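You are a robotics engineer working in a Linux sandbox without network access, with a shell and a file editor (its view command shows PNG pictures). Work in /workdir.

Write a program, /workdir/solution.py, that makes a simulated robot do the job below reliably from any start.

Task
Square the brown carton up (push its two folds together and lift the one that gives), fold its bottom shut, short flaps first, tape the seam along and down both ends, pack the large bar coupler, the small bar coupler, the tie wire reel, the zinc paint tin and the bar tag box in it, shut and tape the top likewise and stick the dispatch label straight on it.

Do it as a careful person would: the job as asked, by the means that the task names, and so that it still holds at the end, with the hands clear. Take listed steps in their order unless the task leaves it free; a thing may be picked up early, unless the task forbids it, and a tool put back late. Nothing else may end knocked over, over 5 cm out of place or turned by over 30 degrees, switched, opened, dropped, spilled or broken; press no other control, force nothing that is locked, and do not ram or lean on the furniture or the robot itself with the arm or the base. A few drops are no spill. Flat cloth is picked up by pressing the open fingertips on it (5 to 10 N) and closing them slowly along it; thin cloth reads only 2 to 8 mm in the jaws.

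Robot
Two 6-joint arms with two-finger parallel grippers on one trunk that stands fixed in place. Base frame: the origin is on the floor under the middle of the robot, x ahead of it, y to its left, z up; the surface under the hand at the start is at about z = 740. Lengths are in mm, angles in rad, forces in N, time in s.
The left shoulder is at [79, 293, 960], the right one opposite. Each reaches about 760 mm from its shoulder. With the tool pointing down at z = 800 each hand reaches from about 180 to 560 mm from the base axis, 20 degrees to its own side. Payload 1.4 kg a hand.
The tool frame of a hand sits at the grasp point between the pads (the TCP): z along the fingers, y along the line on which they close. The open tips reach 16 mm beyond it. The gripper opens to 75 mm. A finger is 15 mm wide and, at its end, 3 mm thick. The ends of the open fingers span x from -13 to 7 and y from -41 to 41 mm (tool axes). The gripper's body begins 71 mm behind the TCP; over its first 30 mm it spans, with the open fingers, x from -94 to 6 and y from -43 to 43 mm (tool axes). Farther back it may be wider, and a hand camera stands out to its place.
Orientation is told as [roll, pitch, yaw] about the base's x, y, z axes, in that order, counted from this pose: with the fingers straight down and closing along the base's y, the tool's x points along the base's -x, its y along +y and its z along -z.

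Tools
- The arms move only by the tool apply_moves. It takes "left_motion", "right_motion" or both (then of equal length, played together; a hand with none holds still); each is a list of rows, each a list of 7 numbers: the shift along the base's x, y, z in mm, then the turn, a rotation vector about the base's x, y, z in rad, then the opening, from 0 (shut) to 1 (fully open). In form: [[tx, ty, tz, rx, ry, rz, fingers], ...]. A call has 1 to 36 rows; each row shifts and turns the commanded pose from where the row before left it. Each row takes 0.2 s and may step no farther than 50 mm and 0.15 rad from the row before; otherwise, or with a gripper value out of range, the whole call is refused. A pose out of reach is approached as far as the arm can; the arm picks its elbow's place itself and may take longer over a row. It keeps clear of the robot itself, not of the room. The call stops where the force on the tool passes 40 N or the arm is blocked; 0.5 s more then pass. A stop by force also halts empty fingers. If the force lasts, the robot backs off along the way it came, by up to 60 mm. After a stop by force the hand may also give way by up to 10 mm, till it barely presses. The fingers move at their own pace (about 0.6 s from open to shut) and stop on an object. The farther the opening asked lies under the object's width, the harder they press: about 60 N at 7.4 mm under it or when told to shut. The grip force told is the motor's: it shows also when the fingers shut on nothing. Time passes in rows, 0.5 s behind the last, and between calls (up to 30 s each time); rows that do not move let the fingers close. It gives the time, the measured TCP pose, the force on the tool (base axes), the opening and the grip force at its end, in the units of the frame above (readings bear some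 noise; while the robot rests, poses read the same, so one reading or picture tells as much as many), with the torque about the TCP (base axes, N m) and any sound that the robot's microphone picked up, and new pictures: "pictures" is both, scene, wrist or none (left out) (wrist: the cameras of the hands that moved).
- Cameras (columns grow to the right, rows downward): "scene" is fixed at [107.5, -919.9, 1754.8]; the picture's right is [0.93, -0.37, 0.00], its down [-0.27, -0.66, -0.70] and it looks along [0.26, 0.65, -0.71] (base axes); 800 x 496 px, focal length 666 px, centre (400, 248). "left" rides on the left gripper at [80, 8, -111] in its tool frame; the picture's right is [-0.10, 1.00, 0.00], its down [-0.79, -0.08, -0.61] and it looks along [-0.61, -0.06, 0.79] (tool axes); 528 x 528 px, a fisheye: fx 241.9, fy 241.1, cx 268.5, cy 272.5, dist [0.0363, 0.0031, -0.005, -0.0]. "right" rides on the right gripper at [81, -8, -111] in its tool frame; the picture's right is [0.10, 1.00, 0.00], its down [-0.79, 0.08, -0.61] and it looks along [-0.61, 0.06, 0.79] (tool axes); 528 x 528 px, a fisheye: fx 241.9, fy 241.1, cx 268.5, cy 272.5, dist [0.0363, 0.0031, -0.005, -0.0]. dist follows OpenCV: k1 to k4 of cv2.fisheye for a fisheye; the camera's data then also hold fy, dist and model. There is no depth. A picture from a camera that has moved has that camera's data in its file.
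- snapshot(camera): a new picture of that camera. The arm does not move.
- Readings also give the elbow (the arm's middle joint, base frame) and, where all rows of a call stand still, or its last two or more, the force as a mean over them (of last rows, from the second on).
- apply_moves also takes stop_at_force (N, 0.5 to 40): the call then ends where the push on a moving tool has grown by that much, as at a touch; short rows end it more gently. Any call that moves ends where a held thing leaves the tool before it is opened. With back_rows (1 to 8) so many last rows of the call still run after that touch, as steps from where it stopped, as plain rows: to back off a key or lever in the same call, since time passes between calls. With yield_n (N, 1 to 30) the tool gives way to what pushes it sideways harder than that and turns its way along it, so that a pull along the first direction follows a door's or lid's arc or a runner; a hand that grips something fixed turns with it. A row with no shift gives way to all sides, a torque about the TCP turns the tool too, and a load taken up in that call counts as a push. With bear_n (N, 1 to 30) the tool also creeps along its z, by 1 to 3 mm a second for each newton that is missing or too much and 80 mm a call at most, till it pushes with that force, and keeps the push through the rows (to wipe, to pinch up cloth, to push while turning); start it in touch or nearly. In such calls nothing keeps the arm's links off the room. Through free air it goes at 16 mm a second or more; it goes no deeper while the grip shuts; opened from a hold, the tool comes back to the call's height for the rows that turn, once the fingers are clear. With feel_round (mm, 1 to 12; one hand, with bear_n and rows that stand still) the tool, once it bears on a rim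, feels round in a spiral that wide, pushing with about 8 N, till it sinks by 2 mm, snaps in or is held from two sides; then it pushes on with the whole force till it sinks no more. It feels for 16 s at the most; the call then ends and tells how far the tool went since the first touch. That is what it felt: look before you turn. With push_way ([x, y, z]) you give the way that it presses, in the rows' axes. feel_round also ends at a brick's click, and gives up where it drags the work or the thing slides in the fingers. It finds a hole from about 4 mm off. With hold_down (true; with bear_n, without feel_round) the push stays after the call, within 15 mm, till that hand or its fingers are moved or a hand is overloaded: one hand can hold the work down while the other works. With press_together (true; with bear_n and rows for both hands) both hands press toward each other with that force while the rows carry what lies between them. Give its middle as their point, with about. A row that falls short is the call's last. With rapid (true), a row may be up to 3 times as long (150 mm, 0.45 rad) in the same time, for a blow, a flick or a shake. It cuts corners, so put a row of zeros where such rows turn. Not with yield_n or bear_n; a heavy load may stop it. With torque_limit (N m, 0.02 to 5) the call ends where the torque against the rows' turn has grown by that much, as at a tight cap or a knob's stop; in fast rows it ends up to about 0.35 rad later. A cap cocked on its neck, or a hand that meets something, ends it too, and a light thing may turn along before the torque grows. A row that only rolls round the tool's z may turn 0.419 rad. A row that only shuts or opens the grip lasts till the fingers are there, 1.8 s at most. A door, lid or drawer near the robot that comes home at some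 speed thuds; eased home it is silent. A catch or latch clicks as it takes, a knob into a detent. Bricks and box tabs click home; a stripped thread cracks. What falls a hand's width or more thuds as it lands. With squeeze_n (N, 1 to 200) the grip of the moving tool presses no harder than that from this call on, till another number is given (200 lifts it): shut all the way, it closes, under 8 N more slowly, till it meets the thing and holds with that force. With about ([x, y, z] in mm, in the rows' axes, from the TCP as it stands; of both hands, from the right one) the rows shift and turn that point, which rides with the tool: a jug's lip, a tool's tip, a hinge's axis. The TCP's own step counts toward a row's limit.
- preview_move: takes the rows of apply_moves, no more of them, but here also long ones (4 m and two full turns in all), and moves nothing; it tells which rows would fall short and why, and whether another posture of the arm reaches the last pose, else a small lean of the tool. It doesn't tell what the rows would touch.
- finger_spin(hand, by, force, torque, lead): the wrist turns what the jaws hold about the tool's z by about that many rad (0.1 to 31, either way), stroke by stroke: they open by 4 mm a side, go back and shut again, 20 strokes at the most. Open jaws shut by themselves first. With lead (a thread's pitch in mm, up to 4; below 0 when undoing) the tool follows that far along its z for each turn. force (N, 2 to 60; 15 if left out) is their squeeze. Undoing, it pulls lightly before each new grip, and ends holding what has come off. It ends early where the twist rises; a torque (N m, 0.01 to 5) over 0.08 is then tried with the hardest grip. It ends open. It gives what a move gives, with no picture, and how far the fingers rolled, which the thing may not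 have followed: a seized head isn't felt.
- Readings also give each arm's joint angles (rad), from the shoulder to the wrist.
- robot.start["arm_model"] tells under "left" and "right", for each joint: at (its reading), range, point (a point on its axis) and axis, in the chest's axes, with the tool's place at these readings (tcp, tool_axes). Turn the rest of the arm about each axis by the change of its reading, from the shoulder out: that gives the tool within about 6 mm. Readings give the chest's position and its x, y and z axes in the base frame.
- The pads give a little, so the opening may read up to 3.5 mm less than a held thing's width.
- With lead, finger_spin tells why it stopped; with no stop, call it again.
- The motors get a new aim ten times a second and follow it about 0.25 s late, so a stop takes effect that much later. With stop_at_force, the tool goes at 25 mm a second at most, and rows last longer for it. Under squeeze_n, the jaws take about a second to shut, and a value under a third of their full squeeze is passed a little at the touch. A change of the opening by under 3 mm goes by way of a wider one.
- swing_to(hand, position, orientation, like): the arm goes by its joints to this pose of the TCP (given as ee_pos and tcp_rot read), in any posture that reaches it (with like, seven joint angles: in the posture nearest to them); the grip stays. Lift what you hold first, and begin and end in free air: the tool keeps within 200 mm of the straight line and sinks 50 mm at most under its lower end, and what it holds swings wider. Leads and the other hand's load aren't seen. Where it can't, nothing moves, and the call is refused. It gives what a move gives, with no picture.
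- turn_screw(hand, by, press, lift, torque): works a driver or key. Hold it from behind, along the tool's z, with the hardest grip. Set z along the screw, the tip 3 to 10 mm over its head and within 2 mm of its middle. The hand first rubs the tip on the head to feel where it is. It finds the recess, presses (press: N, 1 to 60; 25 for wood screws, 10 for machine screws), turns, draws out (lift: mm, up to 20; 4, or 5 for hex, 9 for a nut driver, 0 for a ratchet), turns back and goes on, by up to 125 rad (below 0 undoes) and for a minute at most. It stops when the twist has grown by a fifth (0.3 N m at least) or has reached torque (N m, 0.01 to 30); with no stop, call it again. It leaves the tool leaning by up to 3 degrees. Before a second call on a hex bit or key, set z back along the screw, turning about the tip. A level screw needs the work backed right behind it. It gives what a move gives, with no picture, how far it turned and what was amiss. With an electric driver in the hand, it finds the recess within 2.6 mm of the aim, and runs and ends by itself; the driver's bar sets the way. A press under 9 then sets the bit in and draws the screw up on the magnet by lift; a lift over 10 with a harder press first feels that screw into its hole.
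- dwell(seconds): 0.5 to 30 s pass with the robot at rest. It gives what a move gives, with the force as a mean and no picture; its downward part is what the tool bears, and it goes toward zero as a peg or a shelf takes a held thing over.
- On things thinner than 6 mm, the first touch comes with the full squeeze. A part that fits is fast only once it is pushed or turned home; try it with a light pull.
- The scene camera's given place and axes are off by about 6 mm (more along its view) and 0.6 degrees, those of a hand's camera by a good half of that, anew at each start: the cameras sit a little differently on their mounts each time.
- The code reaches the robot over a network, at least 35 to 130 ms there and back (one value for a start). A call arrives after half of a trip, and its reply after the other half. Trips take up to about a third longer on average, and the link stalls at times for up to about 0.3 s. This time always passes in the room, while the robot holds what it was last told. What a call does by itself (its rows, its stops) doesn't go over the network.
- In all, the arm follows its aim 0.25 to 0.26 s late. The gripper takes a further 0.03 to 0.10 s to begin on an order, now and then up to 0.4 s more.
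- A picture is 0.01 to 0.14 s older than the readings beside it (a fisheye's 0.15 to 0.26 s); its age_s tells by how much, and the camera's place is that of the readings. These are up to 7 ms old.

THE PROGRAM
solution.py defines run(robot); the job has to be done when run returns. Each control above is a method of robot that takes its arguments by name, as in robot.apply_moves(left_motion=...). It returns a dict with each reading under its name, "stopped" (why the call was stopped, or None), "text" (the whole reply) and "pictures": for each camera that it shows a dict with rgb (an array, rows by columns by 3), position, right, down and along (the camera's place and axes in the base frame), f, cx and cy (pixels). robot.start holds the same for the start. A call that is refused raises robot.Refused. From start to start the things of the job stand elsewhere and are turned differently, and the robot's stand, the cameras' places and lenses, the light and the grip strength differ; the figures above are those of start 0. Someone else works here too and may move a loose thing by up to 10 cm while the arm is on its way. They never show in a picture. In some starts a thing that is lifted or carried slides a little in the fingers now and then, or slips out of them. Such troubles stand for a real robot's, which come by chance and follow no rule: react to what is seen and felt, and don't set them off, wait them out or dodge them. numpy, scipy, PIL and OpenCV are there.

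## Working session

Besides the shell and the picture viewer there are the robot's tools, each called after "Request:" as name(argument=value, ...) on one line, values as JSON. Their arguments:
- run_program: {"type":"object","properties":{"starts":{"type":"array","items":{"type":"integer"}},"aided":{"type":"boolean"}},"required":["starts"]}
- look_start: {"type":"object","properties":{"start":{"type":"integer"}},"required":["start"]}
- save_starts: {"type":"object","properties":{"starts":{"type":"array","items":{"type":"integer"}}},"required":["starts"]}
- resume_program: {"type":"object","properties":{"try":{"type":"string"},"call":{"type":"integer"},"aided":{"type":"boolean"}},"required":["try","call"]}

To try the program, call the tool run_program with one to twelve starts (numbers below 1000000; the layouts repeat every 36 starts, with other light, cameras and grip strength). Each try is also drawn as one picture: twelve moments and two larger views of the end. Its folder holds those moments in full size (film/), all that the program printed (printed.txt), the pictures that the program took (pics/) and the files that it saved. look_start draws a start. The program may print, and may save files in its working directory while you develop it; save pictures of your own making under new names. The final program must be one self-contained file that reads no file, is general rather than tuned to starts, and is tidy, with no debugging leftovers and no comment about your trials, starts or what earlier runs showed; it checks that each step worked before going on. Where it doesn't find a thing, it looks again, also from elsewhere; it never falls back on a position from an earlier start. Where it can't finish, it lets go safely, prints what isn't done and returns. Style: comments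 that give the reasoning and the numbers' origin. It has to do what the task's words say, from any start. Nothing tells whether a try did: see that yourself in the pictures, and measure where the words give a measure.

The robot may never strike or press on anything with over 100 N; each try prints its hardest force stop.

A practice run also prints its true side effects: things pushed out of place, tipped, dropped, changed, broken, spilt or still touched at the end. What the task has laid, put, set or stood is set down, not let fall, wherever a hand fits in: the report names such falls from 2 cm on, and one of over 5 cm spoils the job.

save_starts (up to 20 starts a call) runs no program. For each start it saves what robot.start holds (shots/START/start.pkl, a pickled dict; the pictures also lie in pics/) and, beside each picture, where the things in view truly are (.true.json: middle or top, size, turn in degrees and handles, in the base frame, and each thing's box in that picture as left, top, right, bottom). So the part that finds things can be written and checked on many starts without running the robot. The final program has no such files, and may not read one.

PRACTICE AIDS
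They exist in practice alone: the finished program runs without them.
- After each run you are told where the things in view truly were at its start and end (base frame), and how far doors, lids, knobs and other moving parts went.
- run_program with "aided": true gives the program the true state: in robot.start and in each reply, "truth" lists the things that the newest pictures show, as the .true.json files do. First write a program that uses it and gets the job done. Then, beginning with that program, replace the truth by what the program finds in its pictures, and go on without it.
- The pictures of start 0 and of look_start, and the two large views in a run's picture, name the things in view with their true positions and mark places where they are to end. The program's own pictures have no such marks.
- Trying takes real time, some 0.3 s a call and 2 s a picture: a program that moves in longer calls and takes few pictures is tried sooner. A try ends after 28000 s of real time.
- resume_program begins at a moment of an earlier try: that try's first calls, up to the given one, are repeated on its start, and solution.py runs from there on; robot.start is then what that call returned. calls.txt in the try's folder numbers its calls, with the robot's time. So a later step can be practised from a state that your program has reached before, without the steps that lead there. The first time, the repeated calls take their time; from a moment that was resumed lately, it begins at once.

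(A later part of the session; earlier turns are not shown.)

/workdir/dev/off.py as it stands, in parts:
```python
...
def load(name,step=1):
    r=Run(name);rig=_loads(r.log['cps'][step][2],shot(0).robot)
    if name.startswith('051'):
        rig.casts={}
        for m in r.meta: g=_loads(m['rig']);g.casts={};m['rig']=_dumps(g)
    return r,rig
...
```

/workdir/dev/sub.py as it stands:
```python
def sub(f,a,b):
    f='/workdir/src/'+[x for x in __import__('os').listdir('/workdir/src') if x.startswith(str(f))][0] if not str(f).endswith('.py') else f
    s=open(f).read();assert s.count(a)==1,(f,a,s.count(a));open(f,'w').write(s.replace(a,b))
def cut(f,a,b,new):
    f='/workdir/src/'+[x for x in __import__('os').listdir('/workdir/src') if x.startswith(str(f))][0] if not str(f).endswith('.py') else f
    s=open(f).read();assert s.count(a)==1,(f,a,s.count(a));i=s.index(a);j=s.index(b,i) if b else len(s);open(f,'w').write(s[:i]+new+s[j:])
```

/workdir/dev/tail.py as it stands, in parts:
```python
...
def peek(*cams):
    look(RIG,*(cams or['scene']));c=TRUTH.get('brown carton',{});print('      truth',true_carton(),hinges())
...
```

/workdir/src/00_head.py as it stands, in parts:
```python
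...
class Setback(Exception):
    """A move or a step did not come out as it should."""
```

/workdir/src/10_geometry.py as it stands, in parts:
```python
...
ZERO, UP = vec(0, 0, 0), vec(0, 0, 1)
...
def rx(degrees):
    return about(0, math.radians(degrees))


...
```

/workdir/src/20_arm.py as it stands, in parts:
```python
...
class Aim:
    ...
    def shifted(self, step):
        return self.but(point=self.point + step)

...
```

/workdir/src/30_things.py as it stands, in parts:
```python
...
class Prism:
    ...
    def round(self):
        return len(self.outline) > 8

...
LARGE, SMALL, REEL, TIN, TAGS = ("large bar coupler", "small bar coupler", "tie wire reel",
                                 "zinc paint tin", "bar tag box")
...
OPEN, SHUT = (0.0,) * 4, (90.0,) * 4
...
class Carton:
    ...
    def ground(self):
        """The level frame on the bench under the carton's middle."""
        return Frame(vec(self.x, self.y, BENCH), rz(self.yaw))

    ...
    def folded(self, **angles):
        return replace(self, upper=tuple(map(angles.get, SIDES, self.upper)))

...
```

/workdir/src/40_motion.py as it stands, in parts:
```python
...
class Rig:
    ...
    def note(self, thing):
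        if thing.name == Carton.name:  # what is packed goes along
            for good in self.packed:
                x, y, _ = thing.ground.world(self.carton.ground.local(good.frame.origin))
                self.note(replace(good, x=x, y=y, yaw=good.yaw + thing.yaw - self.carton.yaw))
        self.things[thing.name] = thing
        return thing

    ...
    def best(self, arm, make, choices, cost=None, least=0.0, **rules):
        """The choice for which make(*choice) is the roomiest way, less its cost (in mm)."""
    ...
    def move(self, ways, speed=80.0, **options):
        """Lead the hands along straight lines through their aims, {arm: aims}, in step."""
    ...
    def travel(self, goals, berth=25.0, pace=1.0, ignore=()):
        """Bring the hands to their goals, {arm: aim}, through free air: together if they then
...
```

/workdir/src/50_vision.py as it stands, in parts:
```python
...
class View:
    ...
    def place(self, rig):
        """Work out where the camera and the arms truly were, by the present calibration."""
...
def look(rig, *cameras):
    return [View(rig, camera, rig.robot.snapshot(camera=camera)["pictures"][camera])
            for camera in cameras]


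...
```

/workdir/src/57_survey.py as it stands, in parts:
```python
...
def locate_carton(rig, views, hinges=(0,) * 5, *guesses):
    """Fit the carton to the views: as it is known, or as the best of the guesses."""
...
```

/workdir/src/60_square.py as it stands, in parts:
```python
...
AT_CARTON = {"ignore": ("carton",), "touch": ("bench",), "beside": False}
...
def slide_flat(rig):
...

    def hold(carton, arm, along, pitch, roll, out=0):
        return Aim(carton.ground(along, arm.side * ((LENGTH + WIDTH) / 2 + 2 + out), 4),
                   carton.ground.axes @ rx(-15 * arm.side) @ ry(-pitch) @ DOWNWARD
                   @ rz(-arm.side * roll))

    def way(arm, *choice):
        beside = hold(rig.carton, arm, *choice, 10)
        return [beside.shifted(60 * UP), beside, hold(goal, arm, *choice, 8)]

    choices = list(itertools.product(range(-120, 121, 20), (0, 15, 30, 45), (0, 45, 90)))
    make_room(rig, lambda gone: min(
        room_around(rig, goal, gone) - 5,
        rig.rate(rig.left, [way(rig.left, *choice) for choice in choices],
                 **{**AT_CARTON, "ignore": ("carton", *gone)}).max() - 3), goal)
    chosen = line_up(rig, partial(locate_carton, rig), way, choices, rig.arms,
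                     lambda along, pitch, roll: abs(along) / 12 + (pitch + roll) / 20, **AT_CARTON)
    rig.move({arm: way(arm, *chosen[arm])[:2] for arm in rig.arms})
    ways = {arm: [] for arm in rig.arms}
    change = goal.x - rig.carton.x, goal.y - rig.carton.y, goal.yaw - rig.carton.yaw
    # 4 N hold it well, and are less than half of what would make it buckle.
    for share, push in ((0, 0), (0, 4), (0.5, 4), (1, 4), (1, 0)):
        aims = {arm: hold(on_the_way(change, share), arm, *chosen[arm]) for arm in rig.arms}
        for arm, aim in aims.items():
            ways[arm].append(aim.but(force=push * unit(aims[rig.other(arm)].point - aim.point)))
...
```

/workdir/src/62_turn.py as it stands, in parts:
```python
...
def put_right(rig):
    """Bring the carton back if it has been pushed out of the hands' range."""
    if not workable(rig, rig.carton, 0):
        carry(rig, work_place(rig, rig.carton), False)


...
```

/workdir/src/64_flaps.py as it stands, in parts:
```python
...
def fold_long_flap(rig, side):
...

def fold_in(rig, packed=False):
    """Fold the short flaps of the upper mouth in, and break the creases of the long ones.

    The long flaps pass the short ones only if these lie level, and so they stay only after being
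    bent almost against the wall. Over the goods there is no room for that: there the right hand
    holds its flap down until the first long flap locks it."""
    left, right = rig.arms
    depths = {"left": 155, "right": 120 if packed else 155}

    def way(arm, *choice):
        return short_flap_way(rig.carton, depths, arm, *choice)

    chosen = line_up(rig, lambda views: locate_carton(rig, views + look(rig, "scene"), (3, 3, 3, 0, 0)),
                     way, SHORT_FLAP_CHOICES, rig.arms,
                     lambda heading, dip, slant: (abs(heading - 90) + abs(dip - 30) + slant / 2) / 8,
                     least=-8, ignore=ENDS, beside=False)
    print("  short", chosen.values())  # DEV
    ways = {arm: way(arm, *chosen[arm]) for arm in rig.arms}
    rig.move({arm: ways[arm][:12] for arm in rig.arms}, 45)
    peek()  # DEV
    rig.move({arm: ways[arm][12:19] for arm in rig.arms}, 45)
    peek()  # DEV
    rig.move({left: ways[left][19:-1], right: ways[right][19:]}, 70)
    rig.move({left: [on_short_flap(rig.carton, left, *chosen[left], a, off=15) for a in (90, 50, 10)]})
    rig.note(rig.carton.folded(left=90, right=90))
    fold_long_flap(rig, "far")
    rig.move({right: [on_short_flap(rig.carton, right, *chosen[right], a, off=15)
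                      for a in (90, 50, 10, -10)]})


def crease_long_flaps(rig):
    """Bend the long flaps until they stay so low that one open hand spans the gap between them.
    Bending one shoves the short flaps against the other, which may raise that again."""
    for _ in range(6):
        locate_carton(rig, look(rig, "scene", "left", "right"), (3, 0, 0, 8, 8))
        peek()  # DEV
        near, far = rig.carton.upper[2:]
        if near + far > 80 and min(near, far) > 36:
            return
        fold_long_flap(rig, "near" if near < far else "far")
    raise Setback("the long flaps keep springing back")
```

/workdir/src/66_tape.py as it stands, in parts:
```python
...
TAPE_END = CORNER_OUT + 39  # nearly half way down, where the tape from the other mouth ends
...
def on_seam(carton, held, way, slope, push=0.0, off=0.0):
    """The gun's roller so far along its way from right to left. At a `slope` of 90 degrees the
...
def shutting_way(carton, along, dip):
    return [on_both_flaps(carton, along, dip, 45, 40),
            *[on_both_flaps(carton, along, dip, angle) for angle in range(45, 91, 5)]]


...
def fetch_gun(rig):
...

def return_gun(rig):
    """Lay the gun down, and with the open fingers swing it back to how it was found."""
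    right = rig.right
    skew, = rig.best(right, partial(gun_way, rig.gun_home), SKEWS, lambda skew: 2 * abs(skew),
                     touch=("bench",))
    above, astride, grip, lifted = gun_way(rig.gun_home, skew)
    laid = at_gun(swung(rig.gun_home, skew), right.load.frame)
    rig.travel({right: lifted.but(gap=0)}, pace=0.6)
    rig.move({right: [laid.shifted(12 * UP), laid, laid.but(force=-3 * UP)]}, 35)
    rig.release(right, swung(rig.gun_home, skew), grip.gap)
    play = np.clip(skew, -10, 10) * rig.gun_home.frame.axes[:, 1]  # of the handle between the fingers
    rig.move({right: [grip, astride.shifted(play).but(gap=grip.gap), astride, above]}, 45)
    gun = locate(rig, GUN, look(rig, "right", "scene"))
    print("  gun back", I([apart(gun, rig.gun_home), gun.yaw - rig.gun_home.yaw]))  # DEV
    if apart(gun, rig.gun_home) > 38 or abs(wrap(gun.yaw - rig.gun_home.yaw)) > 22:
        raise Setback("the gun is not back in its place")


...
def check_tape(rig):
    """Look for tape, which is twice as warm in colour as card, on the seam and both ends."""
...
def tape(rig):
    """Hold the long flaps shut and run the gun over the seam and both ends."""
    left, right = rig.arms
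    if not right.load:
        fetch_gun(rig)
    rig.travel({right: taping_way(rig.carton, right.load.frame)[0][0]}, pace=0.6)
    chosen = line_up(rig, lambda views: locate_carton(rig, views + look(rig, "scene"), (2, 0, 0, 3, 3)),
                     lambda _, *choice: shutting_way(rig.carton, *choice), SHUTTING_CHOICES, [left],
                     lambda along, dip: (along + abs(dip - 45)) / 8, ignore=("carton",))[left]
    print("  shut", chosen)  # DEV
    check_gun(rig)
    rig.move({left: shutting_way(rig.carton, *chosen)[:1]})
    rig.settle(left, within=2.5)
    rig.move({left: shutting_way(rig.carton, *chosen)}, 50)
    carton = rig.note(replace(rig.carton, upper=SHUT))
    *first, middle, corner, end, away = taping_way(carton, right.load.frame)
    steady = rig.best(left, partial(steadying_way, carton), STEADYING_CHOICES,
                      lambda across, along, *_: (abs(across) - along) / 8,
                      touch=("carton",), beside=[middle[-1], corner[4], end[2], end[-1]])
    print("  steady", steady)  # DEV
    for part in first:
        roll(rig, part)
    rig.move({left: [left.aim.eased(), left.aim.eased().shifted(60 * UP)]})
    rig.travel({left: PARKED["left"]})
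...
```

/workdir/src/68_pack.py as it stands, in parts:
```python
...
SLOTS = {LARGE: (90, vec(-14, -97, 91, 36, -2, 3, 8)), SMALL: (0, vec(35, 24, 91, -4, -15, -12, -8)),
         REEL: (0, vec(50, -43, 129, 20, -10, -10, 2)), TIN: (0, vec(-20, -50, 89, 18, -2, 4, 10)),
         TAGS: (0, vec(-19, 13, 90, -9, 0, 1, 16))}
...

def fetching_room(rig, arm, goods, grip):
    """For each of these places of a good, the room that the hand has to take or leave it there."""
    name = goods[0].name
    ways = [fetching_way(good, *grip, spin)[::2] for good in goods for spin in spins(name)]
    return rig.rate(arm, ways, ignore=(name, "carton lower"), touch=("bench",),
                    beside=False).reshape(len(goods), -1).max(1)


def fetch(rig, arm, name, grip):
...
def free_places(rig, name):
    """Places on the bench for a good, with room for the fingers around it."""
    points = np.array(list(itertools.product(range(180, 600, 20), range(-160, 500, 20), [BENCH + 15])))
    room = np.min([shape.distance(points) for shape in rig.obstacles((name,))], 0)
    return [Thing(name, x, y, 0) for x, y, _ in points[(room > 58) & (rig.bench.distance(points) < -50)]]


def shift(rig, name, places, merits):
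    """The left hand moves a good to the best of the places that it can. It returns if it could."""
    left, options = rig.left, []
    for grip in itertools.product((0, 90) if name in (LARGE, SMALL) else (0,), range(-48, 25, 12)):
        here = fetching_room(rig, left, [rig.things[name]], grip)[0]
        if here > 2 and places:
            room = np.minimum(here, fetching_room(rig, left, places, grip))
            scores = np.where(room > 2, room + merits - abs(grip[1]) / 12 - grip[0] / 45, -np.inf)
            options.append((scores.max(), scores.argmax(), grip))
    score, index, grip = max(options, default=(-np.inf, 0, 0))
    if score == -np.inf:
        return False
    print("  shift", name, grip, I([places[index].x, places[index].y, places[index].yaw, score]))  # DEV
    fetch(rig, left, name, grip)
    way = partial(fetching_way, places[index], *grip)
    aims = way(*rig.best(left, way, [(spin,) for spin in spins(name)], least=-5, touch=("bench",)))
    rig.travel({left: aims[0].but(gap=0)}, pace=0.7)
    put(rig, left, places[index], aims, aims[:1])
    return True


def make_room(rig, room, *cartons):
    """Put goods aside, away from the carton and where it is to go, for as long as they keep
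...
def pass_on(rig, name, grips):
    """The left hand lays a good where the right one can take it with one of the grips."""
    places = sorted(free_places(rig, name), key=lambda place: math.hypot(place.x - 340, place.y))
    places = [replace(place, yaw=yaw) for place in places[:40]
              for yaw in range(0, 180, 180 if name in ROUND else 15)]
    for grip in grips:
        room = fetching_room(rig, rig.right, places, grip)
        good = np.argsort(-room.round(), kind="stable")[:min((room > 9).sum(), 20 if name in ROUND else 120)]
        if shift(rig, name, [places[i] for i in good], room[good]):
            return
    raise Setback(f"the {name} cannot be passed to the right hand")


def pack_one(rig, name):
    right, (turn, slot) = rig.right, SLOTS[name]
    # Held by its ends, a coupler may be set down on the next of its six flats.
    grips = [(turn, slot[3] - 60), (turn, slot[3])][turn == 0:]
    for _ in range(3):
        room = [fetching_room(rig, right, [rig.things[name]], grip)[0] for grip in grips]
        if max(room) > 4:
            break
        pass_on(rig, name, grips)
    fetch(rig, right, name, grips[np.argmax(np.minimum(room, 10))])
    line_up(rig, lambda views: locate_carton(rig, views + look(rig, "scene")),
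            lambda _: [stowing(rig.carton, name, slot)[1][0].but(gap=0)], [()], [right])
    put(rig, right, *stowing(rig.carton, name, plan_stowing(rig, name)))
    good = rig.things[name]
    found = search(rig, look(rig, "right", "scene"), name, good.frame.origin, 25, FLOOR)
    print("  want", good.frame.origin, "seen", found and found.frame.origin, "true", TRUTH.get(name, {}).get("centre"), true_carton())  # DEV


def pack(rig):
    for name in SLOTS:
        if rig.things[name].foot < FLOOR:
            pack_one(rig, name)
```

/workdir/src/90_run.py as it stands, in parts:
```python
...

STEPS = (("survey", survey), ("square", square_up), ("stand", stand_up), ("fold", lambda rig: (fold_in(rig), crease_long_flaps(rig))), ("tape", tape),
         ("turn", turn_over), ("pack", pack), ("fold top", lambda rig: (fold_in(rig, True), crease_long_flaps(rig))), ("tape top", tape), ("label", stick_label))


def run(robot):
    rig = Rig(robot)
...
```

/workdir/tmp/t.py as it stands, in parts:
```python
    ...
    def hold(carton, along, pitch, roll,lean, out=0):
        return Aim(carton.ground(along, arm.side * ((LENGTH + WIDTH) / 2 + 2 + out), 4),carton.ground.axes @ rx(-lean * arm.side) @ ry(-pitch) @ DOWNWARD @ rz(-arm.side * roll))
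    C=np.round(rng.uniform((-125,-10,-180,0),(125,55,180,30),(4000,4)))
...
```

View /workdir/tmp/a.png

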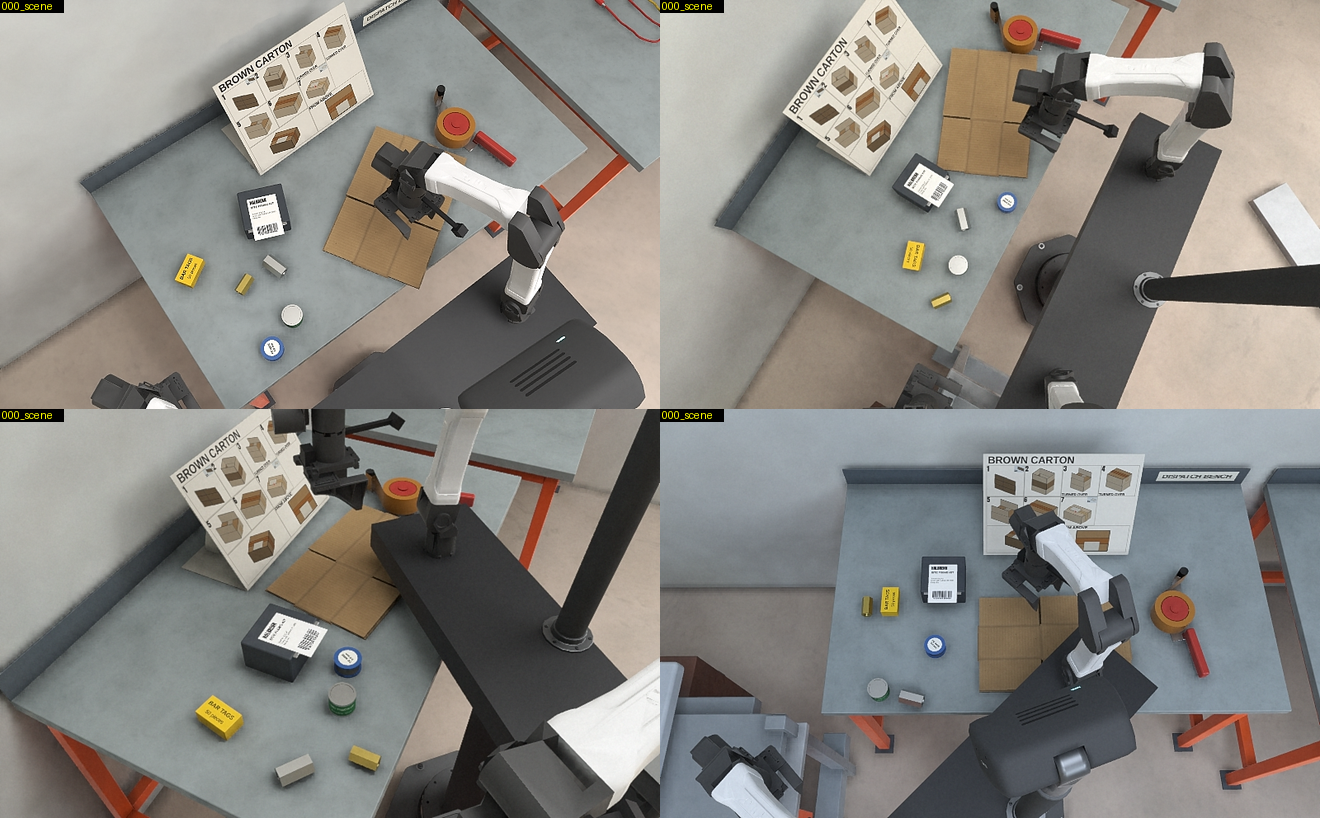

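```bash
cd /workdir; python3 - <<'E'
exec(open('/workdir/dev/sub.py').read())
sub(60,"carton.ground.axes @ rx(-15 * arm.side)","carton.ground.axes @ rx(-lean * arm.side)")
sub(60,"def hold(carton, arm, along, pitch, roll, out=0):","def hold(carton, arm, along, lean, pitch, roll, out=0):")
sub(60,"range(-120, 121, 20), (0, 15, 30, 45), (0, 45, 90))","range(-120, 121, 24), (4, 15), (0, 15, 30, 45),\n                                     (-70, -50, 0, 45, 90))")
sub(60,"lambda along, pitch, roll: abs(along) / 12 + (pitch + roll) / 20, **AT_CARTON)","lambda along, lean, pitch, roll: abs(along) / 12 - lean / 3\n                     + (pitch + abs(roll)) / 20, **AT_CARTON)")
# flaps
sub(64,"def fold_in(rig, packed=False):","def fold_in(rig):")
sub(64,'''    depths = {"left": 155, "right": 120 if packed else 155}
''','''    depths = {"left": 155, "right": 120 if rig.packed else 155}
    if max(rig.carton.upper[2:]) > 25:
        return
    put_right(rig)
''')
sub(64,'''    rig.move({arm: ways[arm][:12] for arm in rig.arms}, 45)
    peek()  # DEV
    rig.move({arm: ways[arm][12:19] for arm in rig.arms}, 45)
''','''    rig.maybe = [rig.carton.folded(left=45, right=45, far=far) for far in (0, 44)]
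    rig.move({arm: ways[arm][:19] for arm in rig.arms}, 45)
''')
sub(64,'''                      for a in (90, 50, 10, -10)]})
''','''                      for a in (90, 50, 10, -10)]})
    if locate_carton(rig, look(rig, "scene", "left", "right"), (3, 0, 0, 8, 20)).upper[3] < 25:
        rig.note(rig.carton.folded(left=40, right=40))
        raise Setback("the long flap has not passed the short ones")
''')
cut(64,'''    for _ in range(6):
        locate_carton''','''    raise Setback("the long flaps keep''','''    for _ in range(6):
        peek()  # DEV
        near, far = rig.carton.upper[2:]
        if near + far > 80 and min(near, far) > 36:
            return
        fold_long_flap(rig, "near" if near < far else "far")
        locate_carton(rig, look(rig, "scene", "left", "right"), (3, 0, 0, 8, 8))
''')
# tape
sub(66,'''    if not right.load:
        fetch_gun(rig)
''','''    crease_long_flaps(rig)
    if not right.load:
        put_right(rig)
        fetch_gun(rig)
''')
sub(66,'''    rig.move({left: shutting_way(rig.carton, *chosen)}, 50)
    carton = rig.note(replace(rig.carton, upper=SHUT))
''','''    rig.maybe = rig.carton, replace(rig.carton, upper=SHUT)
    rig.move({left: shutting_way(rig.carton, *chosen)}, 50)
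    carton = rig.note(rig.maybe[1])
''')
sub(66,'''    return_gun(rig)
    check_tape(rig)
''','''    rig.travel({right: on_seam(carton, right.load.frame, -TAPE_END, 90, 0, 200).shifted(150 * UP)},
               pace=0.6)
    check_tape(rig)
''')
sub(66,'''    right = rig.right
    skew, = rig.best(''','''    right = rig.right
    if not right.load:
        fetch_gun(rig)
    skew, = rig.best(''')
# pack
cut(68,'def pack(rig):',None,'')
sub(68,'''def pack_one(rig, name):
    right, (turn, slot) = rig.right, SLOTS[name]
''','''def take_up(rig, name):
    right, (turn, slot) = rig.right, SLOTS[name]
''')
sub(68,'''    fetch(rig, right, name, grips[np.argmax(np.minimum(room, 10))])
''','''    fetch(rig, right, name, grips[np.argmax(np.minimum(room, 10))])


def pack(rig, name):
    right, slot = rig.right, SLOTS[name][1]
    if not right.load and rig.things[name] in rig.packed:
        return
    if not right.load:
        put_right(rig)
        take_up(rig, name)
''')
sub(68,'''    places = sorted(free_places(rig, name), key=lambda place: math.hypot(place.x - 340, place.y))
''','''    make_room(rig, lambda gone: max(fetching_room(rig, rig.left, [rig.things[name]], grip, gone)[0]
                                    for grip in all_grips(name)) - 2.5)
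    places = sorted(free_places(rig, name), key=lambda place: math.hypot(place.x - 340, place.y))
''')
sub(68,"def fetching_room(rig, arm, goods, grip):",'''def all_grips(name):
    return itertools.product((0, 90) if name in (LARGE, SMALL) else (0,), range(-48, 25, 12))


def fetching_room(rig, arm, goods, grip, gone=()):''')
sub(68,'''ways, ignore=(name, "carton lower"), touch''','''ways, ignore=(name, "carton lower", *gone), touch''')
sub(68,"    for grip in itertools.product((0, 90) if name in (LARGE, SMALL) else (0,), range(-48, 25, 12)):","    for grip in all_grips(name):")
s=open('/workdir/src/68_pack.py').read();open('/workdir/src/68_pack.py','w').write(s.rstrip()+'\n')
E
grep -n "def check_tape" -A20 src/66_tape.py | head -5; python3 - <<'E'
import pickle,numpy as np
for n in range(36):
    s=pickle.load(open(f'/workdir/shots/{n}/start.pkl','rb'));print(n,np.round(s['pictures']['scene']['position']).astype(int).tolist(),end=' ')
E
```

```text
165:def check_tape(rig):
166-    """Look for tape, which is twice as warm in colour as card, on the seam and both ends."""
167-    frame, views = rig.carton.frame, look(rig, "scene")
168-    for where, normal, spots in (
169-            ("right end", -frame.axes[:, 1], [(0, -LENGTH / 2 - CARD, z) for z in (22, 32, 42)]),
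0 [108, -920, 1755] 1 [-77, 164, 2084] 2 [56, 187, 2169] 3 [92, -693, 1453] 4 [138, -348, 2116] 5 [92, 81, 1825] 6 [328, -127, 1848] 7 [75, 27, 2218] 8 [561, 468, 1577] 9 [313, -252, 1871] 10 [295, -670, 1527] 11 [173, 80, 1810] 12 [101, 215, 2170] 13 [263, -248, 1759] 14 [-27, 157, 2121] 15 [316, 33, 1854] 16 [318, -26, 1862] 17 [284, -304, 1798] 18 [-53, 131, 2166] 19 [249, -122, 1826] 20 [290, -124, 1833] 21 [121, 306, 2060] 22 [132, 86, 1806] 23 [214, -382, 1754] 24 [236, -720, 1559] 25 [292, -383, 1739] 26 [125, -282, 2165] 27 [394, -597, 1497] 28 [292, -262, 1861] 29 [310, 195, 1839] 30 [277, -256, 1827] 31 [209, -267, 2074] 32 [-83, 232, 2060] 33 [319, -254, 1783] 34 [150, -178, 2147] 35 [281, 362, 1765] 
```

```bash
cd /workdir; ls; wc -l src/*.py dev/*.py; cat src/00_head.py src/10_geometry.py src/20_arm.py
```

```text
dev
pics
runs
shots
solution.py
src
start0
tmp
    30 src/00_head.py
    89 src/10_geometry.py
   234 src/20_arm.py
   175 src/30_things.py
   359 src/40_motion.py
   336 src/50_vision.py
   144 src/55_calibrate.py
   189 src/57_survey.py
   196 src/60_square.py
   155 src/62_turn.py
   119 src/64_flaps.py
   220 src/66_tape.py
   221 src/68_pack.py
   146 src/70_label.py
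    12 src/90_run.py
    16 dev/b.py
    60 dev/cal1.py
    36 dev/cal2.py
    46 dev/cal3.py
    34 dev/cam.py
     9 dev/crop.py
   152 dev/drv.py
    15 dev/dry.py
     5 dev/drypack.py
    10 dev/gun.py
    54 dev/kin.py
    25 dev/lay.py
    24 dev/lay2.py
     6 dev/mk.py
    14 dev/mont.py
    77 dev/off.py
    39 dev/p1.py
    15 dev/p10.py
    17 dev/p11.py
    11 dev/p12.py
     9 dev/p13.py
    30 dev/p14.py
    24 dev/p15.py
    21 dev/p16.py
    15 dev/p17.py
    14 dev/p18.py
    31 dev/p19.py
    19 dev/p2.py
    27 dev/p20.py
    25 dev/p21.py
    15 dev/p22.py
    13 dev/p23.py
    19 dev/p24.py
    13 dev/p25.py
    15 dev/p3.py
    22 dev/p4.py
    13 dev/p5.py
    11 dev/p6.py
    22 dev/p7.py
    18 dev/p8.py
    22 dev/p9.py
     6 dev/pic.py
     9 dev/stubs.py
     6 dev/sub.py
    75 dev/tail.py
     6 dev/tr.py
     9 dev/x_truth.py
  3799 total
"""Erect, tape, pack, shut and label the brown carton with two light arms.

The arms are soft and read their own poses badly, so the program

* first calibrates both arms and all cameras on the outline of the flat carton,
* keeps a model of everything on the bench, which it fits to new pictures before it touches a
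  thing and after each step, to see whether the step worked,
* asks for forces rather than positions wherever a hand presses on something.

Lengths are in mm, forces in N and torques in N m. Joint angles and rotation vectors are in rad,
all other angles in degrees. Sizes of the things and of the hand were measured in pictures.
"""
import copy
import itertools
import math
from dataclasses import dataclass, field, replace
from functools import partial

import cv2
import numpy as np
from scipy.ndimage import gaussian_filter1d
from scipy.spatial.transform import Rotation

cv2.setNumThreads(1)

BENCH = 740.0  # height of the bench top, as the task gives it


class Setback(Exception):
    """A move or a step did not come out as it should."""
# ---------------------------------------------------------------------------------------------
# Geometry
# ---------------------------------------------------------------------------------------------

def vec(*values):
    return np.array(values, float)


ZERO, UP = vec(0, 0, 0), vec(0, 0, 1)
DOWNWARD = np.diag([-1.0, 1.0, -1.0])  # the tool's axes at roll = pitch = yaw = 0


def sin(degrees):
    return math.sin(math.radians(degrees))


def cos(degrees):
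    return math.cos(math.radians(degrees))


def norm(v):
    return np.linalg.norm(v, axis=-1)


def unit(v):
    return v / (norm(v)[..., None] + 1e-12)


def apart(one, other):
    return math.hypot(one.x - other.x, one.y - other.y)


def wrap(degrees, period=360):
    return (degrees + period / 2) % period - period / 2


def about(axis, radians):
    """Rotation matrices about the x (0), y (1) or z (2) axis, for one angle or for many."""
    i, j = (axis + 1) % 3, (axis + 2) % 3
    m = np.zeros(np.shape(radians) + (3, 3))
    m[..., axis, axis] = 1
    m[..., i, i] = m[..., j, j] = np.cos(radians)
    m[..., j, i] = np.sin(radians)
    m[..., i, j] = -m[..., j, i]
    return m


def rx(degrees):
    return about(0, math.radians(degrees))


def ry(degrees):
    return about(1, math.radians(degrees))


def rz(degrees):
    return about(2, math.radians(degrees))


def rotation(vector):
    return Rotation.from_rotvec(vector).as_matrix()


def turn_between(old, new):
    """The rotation vector, in base axes, that takes the axes `old` to `new`."""
    return Rotation.from_matrix(new @ np.swapaxes(old, -1, -2)).as_rotvec()


def pointing(heading, dip, roll=0.0):
    """Tool axes with the fingers `dip` below level; at roll 0 the camera hangs under the hand."""
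    return rz(heading) @ ry(dip - 90) @ DOWNWARD @ rz(roll)


@dataclass(frozen=True)
class Frame:
    origin: np.ndarray
    axes: np.ndarray

    def __call__(self, x, y, z):
        return self.origin + self.axes @ vec(x, y, z)

    def world(self, points):
        return self.origin + points @ self.axes.T

    def local(self, points):
        return (points - self.origin) @ self.axes

    def child(self, origin, axes=np.eye(3)):
        return Frame(self(*origin), self.axes @ axes)
# ---------------------------------------------------------------------------------------------
# The arms
# ---------------------------------------------------------------------------------------------

# Link lengths and joint ranges follow from robot.start["arm_model"].
UPPER_ARM, FOREARM, FOREARM_BEND, WRIST, HAND, CRANK = 264.0, 252.24, 0.2402, 74.0, 166.2, 44.1
JOINT_MIN = vec(-2.583, -1.535, FOREARM_BEND + 0.1, -1.535, 0.035, -2.059)
JOINT_MAX = vec(3.019, 2.059, 3.054, 1.535, 3.106, 2.059)
STIFFNESS = vec(80, 80, 80, 10, 10, 10)  # N m per rad between a joint's command and its reading
DRAG = 0.0045  # rad by which friction keeps a moving joint behind its command
LINK_WEIGHTS = (14.4, 9.6, 4.6, 9.8)  # upper arm, forearm, wrist and hand; only their ratio counts
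FLEX_SHARE = vec(0, 0.3, 0.6, 1, 0, 0)  # the thinner a link, the more it bends unseen per N m
FULL_GAP = 75.0
TIP = vec(-1, 0, 16)  # the middle of the fingers' ends, in the tool frame

# What the readings do not show, and its likely size: six joint offsets, shift and tilt of the
# arm's foot, shift and tilt of the camera on the hand, and the links' flex (rad per N m).
FAULT_SPREAD = np.r_[[0.05] * 6, [8] * 3, [0.004] * 3, [2.5] * 3, [0.005] * 3, 0.0015]
USUAL_FAULTS = np.r_[np.zeros(18), 0.003]

# One finger as rows of balls: (z, thickness, radius, x of each ball), in the tool frame.
FINGER_ROWS = ((13, 3, 3.5, (-1,)), (5, 4, 4.5, (-8, 1)), (-5, 6, 5.5, (-16, -6, 4)),
               (-18, 12, 8, (-27, -12, 3)), (-34, 21, 11.5, (-41, -20, 0)),
               (-55, 30, 15, (-77, -53, -29, -5)))
FINGERS = np.array([(x, side * (thick - r), z, r, side) for z, thick, r, xs in FINGER_ROWS
                    for x in xs for side in (-1, 1)])
PAD_BALLS = 12  # so many of the first balls make up the pads, which are meant to touch things
# The rest of the hand: slide plate, crank, motor, camera rod and camera.
HAND_BODY = np.array([(x, y, -78, 15) for x in (-80, -56, -32, -8) for y in (-29, 29)]
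                     + [(-80, 0, -76, 15), (-8, 0, -76, 15), (-78, 0, -95, 14)]
                     + [(-CRANK, 0, z, 31) for z in (-105, -135, -166)]
                     + [(x, 0, -117, 9) for x in range(-4, 61, 13)] + [(85, 8, -117, 18)], float)
# The motor that stands out from the wrist, from the knuckle and in the wrist's axes.
WRIST_MOTOR = np.array([(-15, 0, -45, 36), (-62, 0, -8, 37), (-77, 0, 15, 18), (-77, 14, 3, 18),
                        (-77, -14, 3, 18)], float)
BOX_CORNERS = np.array(list(itertools.product((-1, 1), repeat=3)), float)


def headroom(axes, normal):
    """How far the shut hand, apart from its pads, keeps from a plane that its tips touch."""
    balls = np.vstack([FINGERS[PAD_BALLS:, :4], HAND_BODY])
    return ((balls[:, :3] - TIP) @ (normal @ axes) - balls[:, 3]).min() + 3


@dataclass(frozen=True)
class Aim:
    """Where the point `at` of the tool is to be, and what the hand is to exert there."""
    point: np.ndarray
    axes: np.ndarray
    gap: float = 0.0
    force: np.ndarray = field(default_factory=ZERO.copy)
    at: np.ndarray = field(default_factory=TIP.copy)
    torque: np.ndarray = field(default_factory=ZERO.copy)

    @property
    def tool(self):
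        return Frame(self.point - self.axes @ self.at, self.axes)

    def but(self, **changes):
        return replace(self, **changes)

    def shifted(self, step):
        return self.but(point=self.point + step)

    def eased(self):
        return self.but(force=ZERO, torque=ZERO)

    def back(self, distance):
        """The same pose drawn back along the fingers, without force."""
        return self.eased().shifted(-distance * self.axes[:, 2])

    def toward(self, goal, shares):
        """Aims on the straight way to `goal`."""
        start, turn = self.tool(*goal.at), turn_between(self.axes, goal.axes)
        return [goal.but(point=start + s * (goal.point - start),
                         axes=rotation(s * turn) @ self.axes,
                         force=self.force + s * (goal.force - self.force),
                         torque=self.torque + s * (goal.torque - self.torque)) for s in shares]


@dataclass(frozen=True)
class Load:
    """A thing in a hand: its frame and the balls that cover it, both in the tool frame."""
    name: str
    frame: Frame
    balls: np.ndarray
    weight: float
    centre: np.ndarray


class Posture:
    """The links of an arm at joint angles `q` (one row of six for each posture)."""

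    def __init__(self, side, q):
        column, pitch = about(2, -side * q[:, 0]), q[:, 1] + q[:, 2]
        self.foot = np.broadcast_to(vec(60, 300 * side, 960), (len(q), 3))
        self.shoulder = self.foot + 20 * column[..., 0]
        self.elbow = self.shoulder + UPPER_ARM * (column @ about(1, q[:, 1]))[..., 2]
        self.wrist = self.elbow + FOREARM * (column @ about(1, pitch - FOREARM_BEND))[..., 2]
        self.forearm_root = self.elbow - 60 * (column @ about(1, pitch))[..., 0]
        self.lead_loop = self.elbow + column @ about(1, pitch) @ vec(-96, 0, 44)
        self.wrist_axes = column @ about(1, pitch + q[:, 3])
        self.knuckle = self.wrist + WRIST * self.wrist_axes[..., 2]
        self.axes = (self.wrist_axes @ about(0, -side * (q[:, 4] - math.pi / 2))
                     @ about(2, -side * q[:, 5]))
        self.tcp = self.knuckle + self.axes @ vec(CRANK, 0, HAND)
        self.pivots = np.stack([self.foot, self.shoulder, self.elbow, self.wrist,
                                self.knuckle, self.knuckle], 1)
        self.hinges = np.stack([-side * column[..., 2]] + [column[..., 1]] * 3
                               + [-side * self.wrist_axes[..., 0], -side * self.axes[..., 2]], 1)

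    def torques(self, points, forces, torques=ZERO):
        """The joint torques with which the arm exerts these forces at these points."""
        moments = np.cross(points[:, None] - self.pivots, forces[..., None, :]) / 1000
        return ((moments + torques[..., None, :]) * self.hinges).sum(-1)

    def own_weight(self):
        """The joint torques that hold the arm itself up."""
        middles = ((self.shoulder + self.elbow) / 2, (self.elbow + self.wrist) / 2,
                   0.2 * self.wrist + 0.8 * self.knuckle, self.knuckle + 56 * self.axes[..., 2])
        return sum(self.torques(middle, weight * UP) * (np.arange(6) <= last)
                   for middle, weight, last in zip(middles, LINK_WEIGHTS, (1, 2, 3, 5)))


class Arm:
    """One arm. All poses and joint angles are true ones unless they are called `read`."""

    def __init__(self, name):
        self.name = name
        self.side = 1 if name == "left" else -1
        self.faults = USUAL_FAULTS.copy()
        self.aim = None  # what it was last asked for
        self.sent = None  # the command that the robot holds for it, in read coordinates
        self.adrift = False  # a stop has reset that command, so it is known only roughly
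        self.effort = np.zeros(6)  # joint torques asked for beyond the arm's own weight
        self.lead = np.zeros(6)  # what is added to the command against the expected friction
        self.trim = np.zeros(6)  # and what is added because the readings showed it missing
        self.read = np.zeros(6)
        self.gap = FULL_GAP
        self.load = None

    def inverse(self, tcp, axes):
        """Joint angles for many poses, and how far (rad) each keeps from the joints' ends."""
        knuckle = tcp - axes @ vec(CRANK, 0, HAND) - vec(60, 300 * self.side, 960)
        azimuth = np.arctan2(knuckle[:, 1], knuckle[:, 0])
        local = about(2, -azimuth) @ axes
        pitch = (np.arctan2(local[:, 0, 2], local[:, 2, 2]) + 0.8) % (2 * math.pi) - 0.8
        lean = -np.arcsin(np.clip(local[:, 1, 2], -1, 1))
        local = about(0, -lean) @ about(1, -pitch) @ local
        roll = np.arctan2(local[:, 1, 0], local[:, 0, 0])
        out = norm(knuckle[:, :2]) - 20 - WRIST * np.sin(pitch)
        up = knuckle[:, 2] - WRIST * np.cos(pitch)
        stretch = (out ** 2 + up ** 2 - UPPER_ARM ** 2 - FOREARM ** 2) / (2 * UPPER_ARM * FOREARM)
        bend = np.arccos(np.clip(stretch, -1, 1))
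        lift = np.arctan2(out, up) - np.arctan2(FOREARM * np.sin(bend),
                                                UPPER_ARM + FOREARM * np.cos(bend))
        elbow = bend + FOREARM_BEND
        q = np.stack([-self.side * azimuth, lift, elbow, pitch - lift - elbow,
                      math.pi / 2 - self.side * lean, -self.side * roll], 1)
        return q, np.minimum(q - JOINT_MIN, JOINT_MAX - q).min(1) - np.maximum(stretch - 1, 0)

    def footing(self, faults=None):
        """The frame in which the ideal arm stands: shifted and tilted about its foot."""
        faults = self.faults if faults is None else faults
        foot, tilt = vec(60, 300 * self.side, 960), rotation(faults[9:12])
        return Frame(foot + faults[6:9] - tilt @ foot, tilt)

    def solve(self, aims):
        footing = self.footing()
        axes = np.array([aim.axes for aim in aims])
        tcp = np.array([aim.point - aim.axes @ aim.at for aim in aims])
        return self.inverse(footing.local(tcp), footing.axes.T @ axes)

    def efforts(self, q, aims):
        """The joint torques that carry the load and exert what the aims ask for."""
        posture = Posture(self.side, q)
        effort = posture.torques(*(np.array([getattr(aim, part) for aim in aims])
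                                   for part in ("point", "force", "torque")))
        if self.load:
            effort += posture.torques(posture.tcp + posture.axes @ self.load.centre,
                                      self.load.weight * UP)
        return effort

    def strain(self, q, effort):
        return -FLEX_SHARE * (Posture(self.side, q).own_weight() + effort)

    def commands(self, q, effort):
        """Read joint angles to command so that the soft arm gets to `q` and exerts `effort`."""
        return q - self.faults[:6] - self.faults[18] * self.strain(q, effort) + effort / STIFFNESS

    def true_joints(self, read=None, effort=None, faults=None):
        read = self.read[None] if read is None else read
        effort = self.effort[None] if effort is None else effort
        faults = self.faults if faults is None else faults
        return read + faults[:6] + faults[18] * self.strain(read, effort)

    def tools(self, q, faults=None):
        posture, footing = Posture(self.side, q), self.footing(faults)
        return [footing.child(tcp, axes) for tcp, axes in zip(posture.tcp, posture.axes)]

    @property
    def tool(self):
        """Where the tool is now."""
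        return self.tools(self.true_joints())[0]

    @property
    def lag(self):
        """How far the point that was last aimed with is from its aim."""
        return self.tool(*self.aim.at) - self.aim.point

    def told_balls(self, aims):
        """The arm as the robot checks it against itself: at its commands, and without a load."""
        q = self.solve(aims)[0]
        ideal = Arm(self.name)
        balls = np.concatenate(ideal.balls(self.commands(q, self.efforts(q, aims)), self.gap), 1)
        return balls[:, balls[0, :, 3] > 12]

    def balls(self, q, gaps):
        """Balls (x, y, z, radius) that cover the hand with its load, and the arm's links."""
        posture, footing = Posture(self.side, q), self.footing()
        parts = [FINGERS[:, :4], HAND_BODY * vec(1, self.side, 1, 1)]
        hand = np.tile(np.vstack(parts + ([self.load.balls] if self.load else [])), (len(q), 1, 1))
        hand[:, :len(FINGERS), 1] += np.reshape(gaps, (-1, 1)) / 2 * FINGERS[:, 4]
        hand[..., :3] = posture.tcp[:, None] + hand[..., :3] @ np.swapaxes(posture.axes, 1, 2)
        links = [(posture.shoulder + s * (posture.elbow - posture.shoulder), 46)
                 for s in (0, 0.2, 0.4, 0.6, 0.8, 1)]
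        links += [(posture.forearm_root + s * (posture.wrist - posture.forearm_root), 38)
                  for s in (0, 0.2, 0.4, 0.6, 0.8, 1)]
        links += [(posture.knuckle + posture.wrist_axes @ ball[:3], ball[3]) for ball in WRIST_MOTOR]
        links += [(posture.lead_loop, 46)]
        links = np.stack([np.c_[centre, np.full(len(q), r)] for centre, r in links], 1)
        for group in (hand, links):
            group[..., :3] = footing.world(group[..., :3])
        return hand, links
```

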